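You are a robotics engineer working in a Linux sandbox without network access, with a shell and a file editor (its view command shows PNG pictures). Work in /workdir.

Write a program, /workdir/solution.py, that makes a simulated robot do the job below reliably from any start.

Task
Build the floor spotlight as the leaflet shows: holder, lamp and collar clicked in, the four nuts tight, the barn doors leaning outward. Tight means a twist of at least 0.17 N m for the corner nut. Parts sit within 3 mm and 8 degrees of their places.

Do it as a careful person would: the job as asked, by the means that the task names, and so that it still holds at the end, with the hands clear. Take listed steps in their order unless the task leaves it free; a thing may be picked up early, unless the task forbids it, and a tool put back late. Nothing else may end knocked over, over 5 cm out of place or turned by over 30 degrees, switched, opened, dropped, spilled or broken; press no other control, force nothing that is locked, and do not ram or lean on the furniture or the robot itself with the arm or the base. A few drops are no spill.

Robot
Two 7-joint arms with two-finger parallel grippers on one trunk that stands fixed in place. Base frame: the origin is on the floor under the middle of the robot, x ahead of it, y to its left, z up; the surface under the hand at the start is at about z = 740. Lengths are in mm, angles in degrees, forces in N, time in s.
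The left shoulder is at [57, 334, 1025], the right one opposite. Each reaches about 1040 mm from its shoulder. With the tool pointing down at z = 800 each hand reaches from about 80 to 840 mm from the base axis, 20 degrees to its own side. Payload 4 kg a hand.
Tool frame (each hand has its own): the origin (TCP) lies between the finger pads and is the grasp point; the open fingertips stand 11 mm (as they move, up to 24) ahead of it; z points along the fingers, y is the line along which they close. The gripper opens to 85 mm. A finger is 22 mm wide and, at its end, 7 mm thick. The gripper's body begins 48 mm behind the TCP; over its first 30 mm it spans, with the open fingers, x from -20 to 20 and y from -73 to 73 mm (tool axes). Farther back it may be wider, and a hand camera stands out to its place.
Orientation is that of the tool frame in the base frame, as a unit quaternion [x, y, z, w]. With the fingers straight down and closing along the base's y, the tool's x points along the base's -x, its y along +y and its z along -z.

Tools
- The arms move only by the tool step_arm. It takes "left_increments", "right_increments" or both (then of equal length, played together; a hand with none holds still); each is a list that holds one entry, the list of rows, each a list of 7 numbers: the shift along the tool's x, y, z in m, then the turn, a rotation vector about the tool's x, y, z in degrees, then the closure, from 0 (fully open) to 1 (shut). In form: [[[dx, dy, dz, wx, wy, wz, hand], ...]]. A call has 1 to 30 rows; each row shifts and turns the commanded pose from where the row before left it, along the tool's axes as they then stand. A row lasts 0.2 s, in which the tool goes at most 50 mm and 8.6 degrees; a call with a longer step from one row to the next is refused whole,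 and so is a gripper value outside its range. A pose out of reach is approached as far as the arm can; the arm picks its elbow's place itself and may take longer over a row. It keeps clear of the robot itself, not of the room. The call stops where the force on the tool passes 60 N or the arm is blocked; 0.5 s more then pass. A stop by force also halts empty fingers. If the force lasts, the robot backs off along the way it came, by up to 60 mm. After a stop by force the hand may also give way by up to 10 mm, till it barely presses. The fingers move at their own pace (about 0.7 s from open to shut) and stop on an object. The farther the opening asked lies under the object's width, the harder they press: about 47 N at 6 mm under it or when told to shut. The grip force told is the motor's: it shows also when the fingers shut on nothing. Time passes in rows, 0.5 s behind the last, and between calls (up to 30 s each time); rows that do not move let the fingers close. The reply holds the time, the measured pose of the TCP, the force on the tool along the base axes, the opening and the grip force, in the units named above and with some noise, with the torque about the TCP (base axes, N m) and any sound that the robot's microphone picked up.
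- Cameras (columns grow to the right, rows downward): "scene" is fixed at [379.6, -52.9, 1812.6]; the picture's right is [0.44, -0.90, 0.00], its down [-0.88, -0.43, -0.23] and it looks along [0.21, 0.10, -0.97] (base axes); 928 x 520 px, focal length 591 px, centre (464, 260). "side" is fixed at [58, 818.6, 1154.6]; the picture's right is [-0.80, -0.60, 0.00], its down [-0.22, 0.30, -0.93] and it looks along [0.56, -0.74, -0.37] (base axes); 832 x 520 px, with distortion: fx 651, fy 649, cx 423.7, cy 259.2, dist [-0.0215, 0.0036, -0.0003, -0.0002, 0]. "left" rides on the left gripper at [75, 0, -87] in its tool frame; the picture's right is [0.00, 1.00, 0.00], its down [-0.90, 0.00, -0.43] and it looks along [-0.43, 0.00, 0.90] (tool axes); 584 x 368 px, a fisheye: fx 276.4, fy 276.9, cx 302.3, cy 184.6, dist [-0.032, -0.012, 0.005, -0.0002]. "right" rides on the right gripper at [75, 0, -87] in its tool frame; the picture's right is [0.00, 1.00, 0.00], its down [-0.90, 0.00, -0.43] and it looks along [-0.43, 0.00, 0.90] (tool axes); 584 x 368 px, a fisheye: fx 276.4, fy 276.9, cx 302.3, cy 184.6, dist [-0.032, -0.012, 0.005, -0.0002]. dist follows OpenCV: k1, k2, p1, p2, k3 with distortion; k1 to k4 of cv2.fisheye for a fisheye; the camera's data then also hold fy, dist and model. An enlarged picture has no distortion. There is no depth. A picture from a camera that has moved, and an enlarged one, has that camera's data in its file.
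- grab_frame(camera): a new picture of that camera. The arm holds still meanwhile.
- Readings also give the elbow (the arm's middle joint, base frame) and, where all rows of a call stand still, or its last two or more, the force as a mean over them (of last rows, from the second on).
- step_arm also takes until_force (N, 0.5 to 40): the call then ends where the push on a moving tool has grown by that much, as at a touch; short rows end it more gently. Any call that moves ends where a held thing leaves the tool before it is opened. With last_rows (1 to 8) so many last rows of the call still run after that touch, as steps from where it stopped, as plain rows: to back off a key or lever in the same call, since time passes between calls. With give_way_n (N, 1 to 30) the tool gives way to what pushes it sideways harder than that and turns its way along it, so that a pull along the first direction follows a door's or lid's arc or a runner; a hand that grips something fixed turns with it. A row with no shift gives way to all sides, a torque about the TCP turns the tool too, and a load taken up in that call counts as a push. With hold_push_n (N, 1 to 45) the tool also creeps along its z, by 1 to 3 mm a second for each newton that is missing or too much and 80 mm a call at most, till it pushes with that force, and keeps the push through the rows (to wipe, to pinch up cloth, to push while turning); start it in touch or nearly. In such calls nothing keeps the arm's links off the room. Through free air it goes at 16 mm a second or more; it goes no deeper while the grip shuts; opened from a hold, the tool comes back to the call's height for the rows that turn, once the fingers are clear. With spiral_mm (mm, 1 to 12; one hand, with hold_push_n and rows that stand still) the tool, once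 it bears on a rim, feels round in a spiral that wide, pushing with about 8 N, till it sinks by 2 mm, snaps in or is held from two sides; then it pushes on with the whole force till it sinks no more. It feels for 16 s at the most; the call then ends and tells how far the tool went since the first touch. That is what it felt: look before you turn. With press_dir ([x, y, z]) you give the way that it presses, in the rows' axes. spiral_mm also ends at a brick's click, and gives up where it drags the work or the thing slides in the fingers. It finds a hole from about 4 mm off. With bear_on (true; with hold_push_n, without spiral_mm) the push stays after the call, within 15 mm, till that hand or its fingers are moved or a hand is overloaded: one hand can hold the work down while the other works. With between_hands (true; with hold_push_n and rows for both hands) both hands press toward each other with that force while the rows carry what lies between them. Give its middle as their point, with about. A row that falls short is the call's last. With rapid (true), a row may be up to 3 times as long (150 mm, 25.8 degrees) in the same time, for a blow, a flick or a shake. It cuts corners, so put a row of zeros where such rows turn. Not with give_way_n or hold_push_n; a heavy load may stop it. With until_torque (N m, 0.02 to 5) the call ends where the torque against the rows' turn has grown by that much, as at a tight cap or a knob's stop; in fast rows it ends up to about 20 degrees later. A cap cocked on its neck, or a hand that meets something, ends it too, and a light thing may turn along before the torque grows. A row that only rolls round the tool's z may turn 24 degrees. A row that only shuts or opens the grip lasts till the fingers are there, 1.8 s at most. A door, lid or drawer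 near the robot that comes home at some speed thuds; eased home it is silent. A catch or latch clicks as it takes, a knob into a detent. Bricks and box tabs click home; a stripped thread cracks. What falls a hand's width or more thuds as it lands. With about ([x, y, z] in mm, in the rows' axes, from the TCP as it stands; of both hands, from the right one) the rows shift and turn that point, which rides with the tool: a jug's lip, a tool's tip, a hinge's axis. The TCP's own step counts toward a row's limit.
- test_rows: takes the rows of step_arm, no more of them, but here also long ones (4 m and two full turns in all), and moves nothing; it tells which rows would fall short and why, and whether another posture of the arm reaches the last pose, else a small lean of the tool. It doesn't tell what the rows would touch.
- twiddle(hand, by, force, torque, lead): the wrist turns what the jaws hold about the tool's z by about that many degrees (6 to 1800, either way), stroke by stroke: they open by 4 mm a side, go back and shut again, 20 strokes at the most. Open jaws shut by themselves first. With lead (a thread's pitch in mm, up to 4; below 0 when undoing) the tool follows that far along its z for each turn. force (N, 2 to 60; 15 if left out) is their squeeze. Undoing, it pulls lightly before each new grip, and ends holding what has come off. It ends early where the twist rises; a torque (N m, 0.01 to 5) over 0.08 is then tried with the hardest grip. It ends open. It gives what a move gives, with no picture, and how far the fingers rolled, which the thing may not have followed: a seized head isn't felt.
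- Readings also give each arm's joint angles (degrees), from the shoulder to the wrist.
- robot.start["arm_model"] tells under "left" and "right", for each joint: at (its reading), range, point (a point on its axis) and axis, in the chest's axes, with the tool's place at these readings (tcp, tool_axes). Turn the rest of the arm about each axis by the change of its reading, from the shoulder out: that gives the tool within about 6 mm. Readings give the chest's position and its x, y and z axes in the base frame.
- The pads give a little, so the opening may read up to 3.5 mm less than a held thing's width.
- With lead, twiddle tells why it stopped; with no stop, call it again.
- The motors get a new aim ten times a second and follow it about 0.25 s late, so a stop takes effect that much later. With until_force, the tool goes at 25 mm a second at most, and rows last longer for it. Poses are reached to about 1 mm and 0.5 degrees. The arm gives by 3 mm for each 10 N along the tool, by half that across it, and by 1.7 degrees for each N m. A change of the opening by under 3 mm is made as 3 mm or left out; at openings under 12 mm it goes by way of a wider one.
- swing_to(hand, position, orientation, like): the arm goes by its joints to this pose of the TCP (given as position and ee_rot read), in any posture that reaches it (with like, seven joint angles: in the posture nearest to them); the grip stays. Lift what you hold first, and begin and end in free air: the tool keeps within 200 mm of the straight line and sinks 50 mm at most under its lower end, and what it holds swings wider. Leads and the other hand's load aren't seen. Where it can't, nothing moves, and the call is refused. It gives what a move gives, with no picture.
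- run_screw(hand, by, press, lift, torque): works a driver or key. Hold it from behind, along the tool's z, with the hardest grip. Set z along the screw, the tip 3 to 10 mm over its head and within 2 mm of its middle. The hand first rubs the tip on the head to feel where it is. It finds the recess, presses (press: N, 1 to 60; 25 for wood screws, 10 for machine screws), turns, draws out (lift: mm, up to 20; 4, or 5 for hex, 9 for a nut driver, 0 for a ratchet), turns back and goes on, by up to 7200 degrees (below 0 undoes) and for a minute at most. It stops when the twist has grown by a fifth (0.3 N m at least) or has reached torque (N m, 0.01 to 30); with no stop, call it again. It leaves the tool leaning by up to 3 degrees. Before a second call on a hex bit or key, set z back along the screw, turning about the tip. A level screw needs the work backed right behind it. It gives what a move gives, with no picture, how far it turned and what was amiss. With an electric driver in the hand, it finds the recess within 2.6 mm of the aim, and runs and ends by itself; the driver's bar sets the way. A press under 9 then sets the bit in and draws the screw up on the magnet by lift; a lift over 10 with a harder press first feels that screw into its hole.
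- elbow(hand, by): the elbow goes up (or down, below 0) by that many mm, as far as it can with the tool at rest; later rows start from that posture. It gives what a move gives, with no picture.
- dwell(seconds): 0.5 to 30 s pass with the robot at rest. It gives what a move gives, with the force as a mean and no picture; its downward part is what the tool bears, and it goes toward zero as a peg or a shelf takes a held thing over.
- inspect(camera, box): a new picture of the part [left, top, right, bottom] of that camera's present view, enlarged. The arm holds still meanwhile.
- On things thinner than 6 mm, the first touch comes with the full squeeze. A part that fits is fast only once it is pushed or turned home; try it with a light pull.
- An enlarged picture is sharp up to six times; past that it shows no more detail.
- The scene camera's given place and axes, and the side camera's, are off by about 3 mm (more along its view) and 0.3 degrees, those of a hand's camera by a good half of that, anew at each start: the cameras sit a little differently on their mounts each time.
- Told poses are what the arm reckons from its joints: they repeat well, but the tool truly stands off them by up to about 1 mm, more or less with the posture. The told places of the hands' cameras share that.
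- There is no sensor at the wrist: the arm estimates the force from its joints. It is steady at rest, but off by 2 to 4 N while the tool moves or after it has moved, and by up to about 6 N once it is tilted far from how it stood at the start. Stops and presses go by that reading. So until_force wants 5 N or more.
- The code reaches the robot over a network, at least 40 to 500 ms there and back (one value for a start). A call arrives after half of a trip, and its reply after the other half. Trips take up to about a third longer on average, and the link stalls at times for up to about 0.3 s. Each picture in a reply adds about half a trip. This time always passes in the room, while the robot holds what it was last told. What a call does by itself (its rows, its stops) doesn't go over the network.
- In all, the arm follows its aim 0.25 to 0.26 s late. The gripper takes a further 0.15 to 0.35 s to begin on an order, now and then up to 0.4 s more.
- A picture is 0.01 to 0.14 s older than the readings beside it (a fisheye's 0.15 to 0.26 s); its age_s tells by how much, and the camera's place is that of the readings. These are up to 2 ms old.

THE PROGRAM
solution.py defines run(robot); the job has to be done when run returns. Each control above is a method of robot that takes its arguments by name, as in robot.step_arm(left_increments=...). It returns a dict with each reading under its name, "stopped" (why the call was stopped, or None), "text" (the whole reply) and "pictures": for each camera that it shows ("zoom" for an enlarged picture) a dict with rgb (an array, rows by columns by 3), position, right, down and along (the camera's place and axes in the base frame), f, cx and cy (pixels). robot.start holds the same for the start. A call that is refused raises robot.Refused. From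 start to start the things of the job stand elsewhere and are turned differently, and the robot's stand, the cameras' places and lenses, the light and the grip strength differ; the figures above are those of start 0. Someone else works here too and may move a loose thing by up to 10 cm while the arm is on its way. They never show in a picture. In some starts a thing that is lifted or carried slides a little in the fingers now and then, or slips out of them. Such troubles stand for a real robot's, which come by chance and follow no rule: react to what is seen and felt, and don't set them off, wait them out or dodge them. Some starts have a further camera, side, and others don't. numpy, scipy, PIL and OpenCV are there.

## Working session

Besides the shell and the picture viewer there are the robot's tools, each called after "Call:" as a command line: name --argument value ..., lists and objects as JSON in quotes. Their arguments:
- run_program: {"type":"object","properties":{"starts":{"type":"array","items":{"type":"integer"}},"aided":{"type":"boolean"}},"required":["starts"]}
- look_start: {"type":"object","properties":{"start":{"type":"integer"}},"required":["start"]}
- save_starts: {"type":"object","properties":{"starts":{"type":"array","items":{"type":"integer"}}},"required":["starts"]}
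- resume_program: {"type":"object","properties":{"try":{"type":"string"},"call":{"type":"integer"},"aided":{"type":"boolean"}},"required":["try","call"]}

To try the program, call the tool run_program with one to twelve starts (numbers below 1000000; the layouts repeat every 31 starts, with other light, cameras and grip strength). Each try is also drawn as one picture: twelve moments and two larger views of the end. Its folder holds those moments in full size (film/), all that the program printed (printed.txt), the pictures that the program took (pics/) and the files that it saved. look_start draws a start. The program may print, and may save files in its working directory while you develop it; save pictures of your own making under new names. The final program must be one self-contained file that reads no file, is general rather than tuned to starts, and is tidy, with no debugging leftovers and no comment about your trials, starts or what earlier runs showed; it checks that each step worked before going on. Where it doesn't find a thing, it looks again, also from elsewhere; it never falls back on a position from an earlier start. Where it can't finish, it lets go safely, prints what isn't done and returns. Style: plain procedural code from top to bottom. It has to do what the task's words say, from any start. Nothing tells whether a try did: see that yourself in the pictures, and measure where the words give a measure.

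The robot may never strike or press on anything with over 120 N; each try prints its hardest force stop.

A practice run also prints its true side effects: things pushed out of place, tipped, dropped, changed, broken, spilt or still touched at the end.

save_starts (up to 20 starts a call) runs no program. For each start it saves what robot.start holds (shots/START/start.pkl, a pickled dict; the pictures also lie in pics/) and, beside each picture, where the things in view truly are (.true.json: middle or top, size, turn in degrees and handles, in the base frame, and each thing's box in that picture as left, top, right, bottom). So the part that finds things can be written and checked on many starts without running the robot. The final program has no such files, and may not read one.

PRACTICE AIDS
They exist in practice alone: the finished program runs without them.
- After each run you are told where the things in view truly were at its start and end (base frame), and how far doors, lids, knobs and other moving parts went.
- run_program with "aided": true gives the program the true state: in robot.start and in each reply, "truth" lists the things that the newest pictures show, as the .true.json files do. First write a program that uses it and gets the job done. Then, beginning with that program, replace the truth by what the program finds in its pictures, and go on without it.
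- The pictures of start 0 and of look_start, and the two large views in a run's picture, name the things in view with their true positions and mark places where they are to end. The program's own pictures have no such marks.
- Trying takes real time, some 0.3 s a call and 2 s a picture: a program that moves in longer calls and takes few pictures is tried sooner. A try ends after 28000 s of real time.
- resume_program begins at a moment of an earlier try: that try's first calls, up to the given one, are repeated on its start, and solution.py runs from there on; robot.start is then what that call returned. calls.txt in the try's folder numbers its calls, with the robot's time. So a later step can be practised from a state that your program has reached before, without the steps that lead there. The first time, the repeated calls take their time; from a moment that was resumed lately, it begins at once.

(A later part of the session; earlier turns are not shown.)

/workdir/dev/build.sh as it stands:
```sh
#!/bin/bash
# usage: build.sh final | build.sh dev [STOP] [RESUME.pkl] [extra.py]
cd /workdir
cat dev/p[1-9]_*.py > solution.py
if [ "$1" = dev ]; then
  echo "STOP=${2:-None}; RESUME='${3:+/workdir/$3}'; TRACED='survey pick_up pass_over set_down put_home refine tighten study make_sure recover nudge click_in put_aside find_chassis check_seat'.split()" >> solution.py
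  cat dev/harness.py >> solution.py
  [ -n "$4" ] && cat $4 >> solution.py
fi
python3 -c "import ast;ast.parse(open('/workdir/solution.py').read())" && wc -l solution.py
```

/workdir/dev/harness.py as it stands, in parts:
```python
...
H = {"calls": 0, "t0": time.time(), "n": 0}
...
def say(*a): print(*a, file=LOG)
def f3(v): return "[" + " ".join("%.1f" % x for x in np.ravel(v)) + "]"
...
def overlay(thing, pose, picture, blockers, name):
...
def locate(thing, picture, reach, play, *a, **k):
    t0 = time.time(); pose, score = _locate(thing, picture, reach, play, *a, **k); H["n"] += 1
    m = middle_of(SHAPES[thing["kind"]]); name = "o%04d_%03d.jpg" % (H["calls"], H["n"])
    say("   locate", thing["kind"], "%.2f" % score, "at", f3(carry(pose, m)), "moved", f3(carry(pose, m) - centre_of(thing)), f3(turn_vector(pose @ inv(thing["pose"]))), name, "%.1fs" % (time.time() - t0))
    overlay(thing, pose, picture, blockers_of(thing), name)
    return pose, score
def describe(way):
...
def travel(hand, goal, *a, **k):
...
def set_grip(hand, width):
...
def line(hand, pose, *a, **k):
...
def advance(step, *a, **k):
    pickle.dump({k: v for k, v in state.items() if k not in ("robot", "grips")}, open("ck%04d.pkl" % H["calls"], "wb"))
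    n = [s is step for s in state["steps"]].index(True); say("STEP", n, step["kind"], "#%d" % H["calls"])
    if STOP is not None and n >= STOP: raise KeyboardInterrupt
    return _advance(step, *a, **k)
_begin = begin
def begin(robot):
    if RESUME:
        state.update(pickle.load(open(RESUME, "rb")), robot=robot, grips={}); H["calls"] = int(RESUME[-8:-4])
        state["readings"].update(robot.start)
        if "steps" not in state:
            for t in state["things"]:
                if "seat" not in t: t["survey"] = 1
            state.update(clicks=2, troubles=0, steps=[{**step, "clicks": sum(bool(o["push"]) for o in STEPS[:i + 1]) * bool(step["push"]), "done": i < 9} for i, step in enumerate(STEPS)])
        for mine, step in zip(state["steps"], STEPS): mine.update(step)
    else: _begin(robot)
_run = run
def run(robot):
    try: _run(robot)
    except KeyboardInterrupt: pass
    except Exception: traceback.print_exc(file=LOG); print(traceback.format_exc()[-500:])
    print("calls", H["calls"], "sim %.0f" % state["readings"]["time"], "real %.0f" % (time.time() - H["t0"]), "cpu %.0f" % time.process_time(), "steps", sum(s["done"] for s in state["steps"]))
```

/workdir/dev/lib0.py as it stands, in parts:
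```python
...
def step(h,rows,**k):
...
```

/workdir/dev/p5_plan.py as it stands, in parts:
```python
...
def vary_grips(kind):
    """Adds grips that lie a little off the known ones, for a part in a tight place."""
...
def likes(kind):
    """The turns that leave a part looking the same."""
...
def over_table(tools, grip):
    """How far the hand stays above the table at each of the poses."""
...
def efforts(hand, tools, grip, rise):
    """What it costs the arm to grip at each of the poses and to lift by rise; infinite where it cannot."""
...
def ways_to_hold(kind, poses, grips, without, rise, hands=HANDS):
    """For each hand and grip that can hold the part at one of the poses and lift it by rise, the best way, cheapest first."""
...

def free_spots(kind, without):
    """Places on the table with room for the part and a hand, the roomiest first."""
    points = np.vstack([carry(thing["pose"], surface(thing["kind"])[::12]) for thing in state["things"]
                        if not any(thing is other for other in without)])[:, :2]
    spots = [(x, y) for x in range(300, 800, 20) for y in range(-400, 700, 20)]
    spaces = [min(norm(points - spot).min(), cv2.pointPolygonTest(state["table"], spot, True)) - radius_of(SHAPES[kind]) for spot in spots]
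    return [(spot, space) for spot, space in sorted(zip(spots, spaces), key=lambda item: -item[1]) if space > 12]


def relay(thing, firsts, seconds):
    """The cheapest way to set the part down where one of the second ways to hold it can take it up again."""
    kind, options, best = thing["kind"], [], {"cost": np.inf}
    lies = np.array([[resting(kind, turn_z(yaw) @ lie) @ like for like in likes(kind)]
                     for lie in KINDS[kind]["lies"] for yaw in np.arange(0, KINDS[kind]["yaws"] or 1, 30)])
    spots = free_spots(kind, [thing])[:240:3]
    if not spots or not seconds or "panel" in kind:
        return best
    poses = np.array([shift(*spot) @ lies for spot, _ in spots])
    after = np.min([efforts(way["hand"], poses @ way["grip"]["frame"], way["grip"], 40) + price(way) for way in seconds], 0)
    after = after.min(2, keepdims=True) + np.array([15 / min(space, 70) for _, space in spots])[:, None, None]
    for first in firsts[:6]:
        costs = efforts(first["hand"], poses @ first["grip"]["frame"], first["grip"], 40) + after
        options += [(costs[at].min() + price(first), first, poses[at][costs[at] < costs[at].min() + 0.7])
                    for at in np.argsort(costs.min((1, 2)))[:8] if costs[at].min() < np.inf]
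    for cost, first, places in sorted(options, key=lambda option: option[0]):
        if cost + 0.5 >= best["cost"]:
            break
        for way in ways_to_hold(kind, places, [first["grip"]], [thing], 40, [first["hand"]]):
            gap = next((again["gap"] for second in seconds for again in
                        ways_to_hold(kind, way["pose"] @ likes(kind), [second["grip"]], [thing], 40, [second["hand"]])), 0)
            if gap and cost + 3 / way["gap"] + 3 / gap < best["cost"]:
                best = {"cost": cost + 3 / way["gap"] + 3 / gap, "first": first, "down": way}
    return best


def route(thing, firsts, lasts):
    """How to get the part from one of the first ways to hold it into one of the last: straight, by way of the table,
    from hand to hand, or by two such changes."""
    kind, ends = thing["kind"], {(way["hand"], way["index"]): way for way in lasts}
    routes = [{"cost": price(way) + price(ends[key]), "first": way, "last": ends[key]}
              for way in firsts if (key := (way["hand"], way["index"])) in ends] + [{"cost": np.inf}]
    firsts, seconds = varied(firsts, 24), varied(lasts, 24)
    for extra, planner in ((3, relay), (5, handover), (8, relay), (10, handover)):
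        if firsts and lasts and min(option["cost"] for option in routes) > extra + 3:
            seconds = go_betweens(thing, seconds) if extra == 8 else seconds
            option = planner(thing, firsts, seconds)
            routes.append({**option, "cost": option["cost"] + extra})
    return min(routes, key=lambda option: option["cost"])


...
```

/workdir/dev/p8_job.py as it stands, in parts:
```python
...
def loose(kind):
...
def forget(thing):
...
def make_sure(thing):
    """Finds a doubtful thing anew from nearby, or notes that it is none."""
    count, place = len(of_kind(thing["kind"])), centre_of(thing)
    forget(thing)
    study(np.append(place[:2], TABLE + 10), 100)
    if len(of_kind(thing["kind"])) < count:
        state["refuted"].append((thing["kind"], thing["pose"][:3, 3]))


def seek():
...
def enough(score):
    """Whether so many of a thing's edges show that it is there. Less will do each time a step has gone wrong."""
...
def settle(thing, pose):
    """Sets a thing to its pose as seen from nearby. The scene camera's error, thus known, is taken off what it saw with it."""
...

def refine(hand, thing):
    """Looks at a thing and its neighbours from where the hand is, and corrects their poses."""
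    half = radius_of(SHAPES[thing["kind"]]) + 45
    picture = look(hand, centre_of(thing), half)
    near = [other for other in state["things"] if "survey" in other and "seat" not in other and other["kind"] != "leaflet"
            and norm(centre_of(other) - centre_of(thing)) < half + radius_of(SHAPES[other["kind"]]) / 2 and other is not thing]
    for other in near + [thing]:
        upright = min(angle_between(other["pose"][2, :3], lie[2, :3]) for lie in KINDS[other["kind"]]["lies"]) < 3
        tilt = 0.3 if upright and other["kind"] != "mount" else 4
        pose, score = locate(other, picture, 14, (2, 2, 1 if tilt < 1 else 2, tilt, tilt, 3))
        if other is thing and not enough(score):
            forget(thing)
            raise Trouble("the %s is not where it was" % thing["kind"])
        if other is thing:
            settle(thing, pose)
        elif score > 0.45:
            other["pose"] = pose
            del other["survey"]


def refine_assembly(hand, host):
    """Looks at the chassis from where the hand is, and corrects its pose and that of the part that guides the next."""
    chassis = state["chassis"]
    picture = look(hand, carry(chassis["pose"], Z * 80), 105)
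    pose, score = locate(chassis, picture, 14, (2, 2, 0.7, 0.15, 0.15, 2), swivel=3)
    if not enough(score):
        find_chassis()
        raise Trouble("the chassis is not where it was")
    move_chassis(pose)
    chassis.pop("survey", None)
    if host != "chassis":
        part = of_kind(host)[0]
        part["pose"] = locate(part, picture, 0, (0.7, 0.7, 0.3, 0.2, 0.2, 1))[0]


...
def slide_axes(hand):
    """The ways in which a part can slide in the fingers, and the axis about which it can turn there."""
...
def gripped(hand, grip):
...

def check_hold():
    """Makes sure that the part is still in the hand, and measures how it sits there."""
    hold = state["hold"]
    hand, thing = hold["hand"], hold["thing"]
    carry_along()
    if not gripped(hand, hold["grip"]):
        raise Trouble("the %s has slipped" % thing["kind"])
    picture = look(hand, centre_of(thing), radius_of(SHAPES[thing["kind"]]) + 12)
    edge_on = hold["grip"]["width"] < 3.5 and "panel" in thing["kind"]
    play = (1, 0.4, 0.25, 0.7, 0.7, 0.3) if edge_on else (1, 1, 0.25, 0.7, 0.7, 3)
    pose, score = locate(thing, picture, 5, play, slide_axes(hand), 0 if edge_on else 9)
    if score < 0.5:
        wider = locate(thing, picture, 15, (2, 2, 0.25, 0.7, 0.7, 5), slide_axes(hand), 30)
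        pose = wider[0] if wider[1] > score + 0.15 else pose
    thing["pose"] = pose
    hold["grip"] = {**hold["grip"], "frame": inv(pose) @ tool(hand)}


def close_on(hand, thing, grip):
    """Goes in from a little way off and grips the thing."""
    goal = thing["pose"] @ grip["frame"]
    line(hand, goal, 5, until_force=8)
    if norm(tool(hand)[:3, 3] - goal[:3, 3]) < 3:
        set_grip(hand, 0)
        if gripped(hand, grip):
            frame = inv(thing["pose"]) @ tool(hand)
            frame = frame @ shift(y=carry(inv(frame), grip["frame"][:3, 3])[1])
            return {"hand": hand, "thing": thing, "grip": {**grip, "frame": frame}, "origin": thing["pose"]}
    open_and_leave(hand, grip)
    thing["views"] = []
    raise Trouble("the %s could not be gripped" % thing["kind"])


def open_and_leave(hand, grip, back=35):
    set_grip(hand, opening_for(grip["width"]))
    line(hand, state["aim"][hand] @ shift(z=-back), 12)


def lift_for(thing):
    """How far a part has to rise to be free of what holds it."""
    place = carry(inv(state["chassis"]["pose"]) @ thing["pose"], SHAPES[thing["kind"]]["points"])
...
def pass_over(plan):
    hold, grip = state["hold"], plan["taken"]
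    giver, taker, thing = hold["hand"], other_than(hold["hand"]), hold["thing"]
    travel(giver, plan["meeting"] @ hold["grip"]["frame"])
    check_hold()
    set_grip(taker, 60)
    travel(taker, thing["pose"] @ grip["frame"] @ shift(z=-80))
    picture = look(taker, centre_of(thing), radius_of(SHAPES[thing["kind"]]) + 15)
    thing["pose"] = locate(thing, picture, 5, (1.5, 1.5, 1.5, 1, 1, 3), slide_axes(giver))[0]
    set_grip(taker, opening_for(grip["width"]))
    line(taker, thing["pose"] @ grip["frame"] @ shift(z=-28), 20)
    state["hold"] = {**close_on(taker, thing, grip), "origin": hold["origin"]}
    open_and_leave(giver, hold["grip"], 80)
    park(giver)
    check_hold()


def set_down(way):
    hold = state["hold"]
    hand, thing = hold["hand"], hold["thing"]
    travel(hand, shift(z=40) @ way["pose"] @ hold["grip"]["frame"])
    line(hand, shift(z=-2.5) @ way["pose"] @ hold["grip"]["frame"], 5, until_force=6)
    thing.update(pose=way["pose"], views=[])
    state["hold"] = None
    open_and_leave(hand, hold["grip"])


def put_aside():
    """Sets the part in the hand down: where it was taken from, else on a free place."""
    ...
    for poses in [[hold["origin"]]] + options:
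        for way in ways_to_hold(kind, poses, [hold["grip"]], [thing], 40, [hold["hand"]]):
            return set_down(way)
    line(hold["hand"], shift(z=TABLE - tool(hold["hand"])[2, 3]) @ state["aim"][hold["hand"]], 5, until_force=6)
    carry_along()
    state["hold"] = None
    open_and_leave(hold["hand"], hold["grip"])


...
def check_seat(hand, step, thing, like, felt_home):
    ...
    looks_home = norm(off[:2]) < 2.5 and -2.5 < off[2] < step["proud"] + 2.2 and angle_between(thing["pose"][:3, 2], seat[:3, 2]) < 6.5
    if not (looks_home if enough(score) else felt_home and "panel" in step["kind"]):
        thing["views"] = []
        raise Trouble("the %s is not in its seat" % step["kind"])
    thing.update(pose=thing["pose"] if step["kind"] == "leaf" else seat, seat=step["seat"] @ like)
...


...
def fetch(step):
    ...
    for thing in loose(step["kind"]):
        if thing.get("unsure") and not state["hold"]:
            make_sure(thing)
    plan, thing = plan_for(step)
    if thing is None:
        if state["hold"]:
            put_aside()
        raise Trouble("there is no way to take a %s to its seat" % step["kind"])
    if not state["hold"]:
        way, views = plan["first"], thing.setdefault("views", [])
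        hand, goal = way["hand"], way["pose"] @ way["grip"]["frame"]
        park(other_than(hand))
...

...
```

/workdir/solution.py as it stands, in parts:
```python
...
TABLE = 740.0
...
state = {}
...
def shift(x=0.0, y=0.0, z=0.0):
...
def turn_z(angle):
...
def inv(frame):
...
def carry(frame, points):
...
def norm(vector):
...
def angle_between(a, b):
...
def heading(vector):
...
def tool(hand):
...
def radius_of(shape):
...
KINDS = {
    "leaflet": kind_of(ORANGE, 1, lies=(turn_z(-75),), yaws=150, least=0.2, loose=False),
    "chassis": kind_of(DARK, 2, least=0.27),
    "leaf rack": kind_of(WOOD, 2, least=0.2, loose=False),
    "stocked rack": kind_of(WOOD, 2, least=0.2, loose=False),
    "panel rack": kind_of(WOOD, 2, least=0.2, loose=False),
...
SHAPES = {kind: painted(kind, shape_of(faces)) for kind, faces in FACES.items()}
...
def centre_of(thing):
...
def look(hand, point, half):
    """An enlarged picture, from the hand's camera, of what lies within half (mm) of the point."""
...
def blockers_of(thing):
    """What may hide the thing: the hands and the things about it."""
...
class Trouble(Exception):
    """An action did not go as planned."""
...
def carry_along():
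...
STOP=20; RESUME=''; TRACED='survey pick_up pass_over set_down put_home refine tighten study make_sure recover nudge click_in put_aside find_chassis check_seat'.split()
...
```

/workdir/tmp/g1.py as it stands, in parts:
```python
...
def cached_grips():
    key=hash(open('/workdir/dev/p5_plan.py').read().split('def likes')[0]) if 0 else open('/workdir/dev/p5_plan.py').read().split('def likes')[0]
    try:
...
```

```bash
cd /workdir && python3 - <<'E'
s=open('dev/p5_plan.py').read()
s=s.replace('''    for first in firsts[:6]:
        costs = efforts(''','''    poses = shift(z=SHY) @ poses
    for first in firsts[:6]:
        costs = efforts(''')
s=s.replace('ways_to_hold(kind, way["pose"] @ likes(kind), [second','ways_to_hold(kind, shift(z=-SHY) @ way["pose"] @ likes(kind), [second')
s=s.replace('''def free_spots(''','''# A place to set a part down on is planned this far above the table; the rest of the way is felt.
SHY = 3.0


def free_spots(''')
s=s.replace('''option["cost"] + extra})''','''option["cost"] + extra + 2 * thing.get(planner.__name__, 0)})''')
open('dev/p5_plan.py','w').write(s)

s=open('dev/p8_job.py').read()
old=s[s.index('def refine(hand'):s.index('def refine_assembly')]
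s=s.replace(old,'''def play_of(thing):
    """How far off a thing's pose may be: little in height and tilt if it lies flat on the table."""
    flat = min(angle_between(thing["pose"][2, :3], lie[2, :3]) for lie in KINDS[thing["kind"]]["lies"]) < 3
    return (2, 2, 1, 0.3, 0.3, 3) if flat and thing["kind"] != "mount" else (2, 2, 2, 3, 3, 3)


def refine(hand, thing):
    """Looks at a thing and its neighbours from where the hand is, and corrects their poses."""
    half = radius_of(SHAPES[thing["kind"]]) + 45
    picture = look(hand, centre_of(thing), half)
    pose, score = locate(thing, picture, 14, play_of(thing))
    if not enough(score):
        forget(thing)
        raise Trouble("the %s is not where it was" % thing["kind"])
    settle(thing, pose)
    for other in state["things"]:
        if "survey" in other and "seat" not in other and other["kind"] != "leaflet" \\
                and norm(centre_of(other) - centre_of(thing)) < half + radius_of(SHAPES[other["kind"]]) / 2:
            pose, score = locate(other, picture, 6, play_of(other), swivel=2)
            if score > 0.45:
                other["pose"] = pose
                del other["survey"]


''')
old=s[s.index('def check_hold'):s.index('def open_and_leave')]
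s=s.replace(old,'''def check_hold():
    """Makes sure that the part is still in the hand, and measures how it sits there."""
    hold = state["hold"]
    hand, thing, grip = hold["hand"], hold["thing"], hold["grip"]
    carry_along()
    if not gripped(hand, grip):
        raise Trouble("the %s has slipped" % thing["kind"])
    picture = look(hand, centre_of(thing), radius_of(SHAPES[thing["kind"]]) + 12)
    edge_on, firm = grip["width"] < 3.5 and "panel" in thing["kind"], grip["cost"] < 1.5
    play = (1, 0.4, 0.25, 0.7, 0.7, 0.3) if edge_on else (1, 1, 0.25, 0.7, 0.7, 3) if firm else (1.5, 1.5, 1, 4, 2, 4)
    sights = [locate(thing, picture, 5, play, slide_axes(hand), 0 if edge_on else 9)]
    for twist in () if sights[0][1] > (0.5 if firm else 0.65) else (0,) if firm else (0, 10, -10):
        thing["pose"] = tool(hand) @ turn_z(twist) @ inv(grip["frame"])
        pose, score = locate(thing, picture, 15, np.maximum(play, (2, 2, 0, 0, 0, 5)), slide_axes(hand), 35)
        sights.append((pose, score - (0.15 if firm else 0.05)))
    thing["pose"], score = max(sights, key=lambda sight: sight[1])
    hold["grip"] = {**grip, "frame": inv(thing["pose"]) @ tool(hand)}
    if not edge_on and not enough(score + 0.08):
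        put_aside()
        raise Trouble("the %s sits badly in the hand" % thing["kind"])


def close_on(hand, thing, grip):
    """Goes in from a little way off and grips the thing. For a shallow grip the fingertips ride on the table."""
    goal = thing["pose"] @ grip["frame"]
    if over_table(goal, grip) < 1.2:
        goal = shift(z=-0.6 - over_table(goal, grip)) @ goal
    line(hand, goal, 5, until_force=8)
    if norm(tool(hand)[:3, 3] - goal[:3, 3]) < 3:
        set_grip(hand, 0)
        if gripped(hand, grip):
            frame = inv(thing["pose"]) @ tool(hand)
            frame = frame @ shift(y=carry(inv(frame), grip["frame"][:3, 3])[1])
            return {"hand": hand, "thing": thing, "grip": {**grip, "frame": frame}, "origin": thing["pose"]}
    open_and_leave(hand, grip)
    thing.update(views=[], unsure=True)
    grip["cost"] += 2
    raise Trouble("the %s could not be gripped" % thing["kind"])


''')
s=s.replace('''    travel(hand, shift(z=40) @ way["pose"] @ hold["grip"]["frame"])
    line(hand, shift(z=-2.5) @ way["pose"] @ hold["grip"]["frame"], 5, until_force=6)
    thing.update(pose=way["pose"], views=[])
    state["hold"] = None
    open_and_leave(hand, hold["grip"])
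''','''    travel(hand, shift(z=40) @ way["pose"] @ hold["grip"]["frame"])
    lower_and_let_go(shift(z=-2 * SHY) @ way["pose"] @ hold["grip"]["frame"])
    thing.update(pose=shift(z=-SHY) @ way["pose"], relay=thing.get("relay", 0) + 1)
''').replace('''def set_down(way):''','''def lower_and_let_go(goal):
    """Lowers the part in the hand till it bears on something, and leaves it there."""
    hold = state["hold"]
    line(hold["hand"], goal, 5, until_force=6)
    carry_along()
    hold["thing"].update(views=[], unsure=hold["thing"]["kind"] in ("leaf", "lamp"))
    state["hold"] = None
    open_and_leave(hold["hand"], hold["grip"])


def set_down(way):''')
s=s.replace('''    line(hold["hand"], shift(z=TABLE - tool(hold["hand"])[2, 3]) @ state["aim"][hold["hand"]], 5, until_force=6)
    carry_along()
    state["hold"] = None
    open_and_leave(hold["hand"], hold["grip"])
''','''    lower_and_let_go(shift(z=TABLE - tool(hold["hand"])[2, 3]) @ state["aim"][hold["hand"]])
''').replace('ways_to_hold(kind, poses, [hold["grip"]], [thing], 40, [hold["hand"]])','ways_to_hold(kind, shift(z=SHY) @ poses, [hold["grip"]], [thing], 40, [hold["hand"]])')
s=s.replace('''    open_and_leave(giver, hold["grip"], 80)
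''','''    thing["handover"] = thing.get("handover", 0) + 1
    open_and_leave(giver, hold["grip"], 80)
''')
s=s.replace('''        if state["hold"]:
            put_aside()
        raise Trouble("there is no way''','''        if state["hold"]:
            put_aside()
        for thing in loose(step["kind"]):
            thing["unsure"] = True
        vary_grips(step["kind"])
        raise Trouble("there is no way''')
s=s.replace('''        if thing.get("unsure") and not state["hold"]:
            make_sure(thing)
''','''        if thing.get("unsure") and not state["hold"]:
            return make_sure(thing)
''')
s=s.replace('''        state["refuted"].append((thing["kind"], thing["pose"][:3, 3]))
''','''        state["refuted"].append((thing["kind"], thing["pose"][:3, 3]))
        raise Trouble("the %s is not where it was" % thing["kind"])
''')
s=s.replace('''    if not (looks_home if enough(score) else felt_home and "panel" in step["kind"]):
        thing["views"] = []
''','''    if not (looks_home if enough(score) else felt_home and "panel" in step["kind"]):
        thing.update(views=[], unsure=False)
''')
open('dev/p8_job.py','w').write(s)

s=open('dev/harness.py').read()
s=s.replace('''    overlay(thing, pose, picture, blockers_of(thing), name)
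''','''    near = [x for x in H.get("truth", []) if thing["kind"].split()[-1] in x["name"] and "centre" in x]
    if near and thing["kind"] != "chassis":
        x = min(near, key=lambda x: norm(x["centre"] - carry(pose, m))); say("        truth off", f3(x["centre"] - carry(pose, m)), "tilt", x.get("tilt"), "mine %.0f" % angle_between(pose[:3, 2], Z), "yaw", x.get("yaw"), "mine %.0f" % heading(pose[:3, 0]))
    overlay(thing, pose, picture, blockers_of(thing), name)
''')
s=s.replace('''    else: _begin(robot)
''','''    else: _begin(robot)
    only = globals().get("ONLY", {}).get(int(os.getcwd().split("start")[-1]))
    if only:
        for i, s in enumerate(state["steps"]):
            s["done"] = s["done"] or i not in only
            if s["push"]: s["clicks"] = state["clicks"] + sum(bool(o["push"]) and not o["done"] for o in state["steps"][:i + 1])
''')
s=s.replace('''    if STOP is not None and n >= STOP: raise KeyboardInterrupt
''','''    if STOP is not None and n >= STOP or state["troubles"] > globals().get("MOST", 9) or time.time() - H["t0"] > globals().get("LIMIT", 9e9): raise KeyboardInterrupt
''')
open('dev/harness.py','w').write(s)
E
cat > tmp/x_a.py <<'E'
TOP=[8,13,14,15,16,17,18,19]; LV=[8,14,16,17,18,19]
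ONLY={5:[8,9,10,11,12],0:TOP,2:TOP,9:LV,19:LV,24:LV,10:LV,8:[0,1,2,3],7:[0,1,2,3,4,5],3:[0,1,2,3],16:[0,1,2,3,4,5],21:[4,5,6,7,8,9]}
MOST=3; LIMIT=2100
E
dev/build.sh dev "" "" tmp/x_a.py; python3 -m pyflakes solution.py 2>/dev/null | head; df -h /workdir | tail -1
```

```text
2028 solution.py
/dev/vda        252G  2.3G   79G   3% /
```

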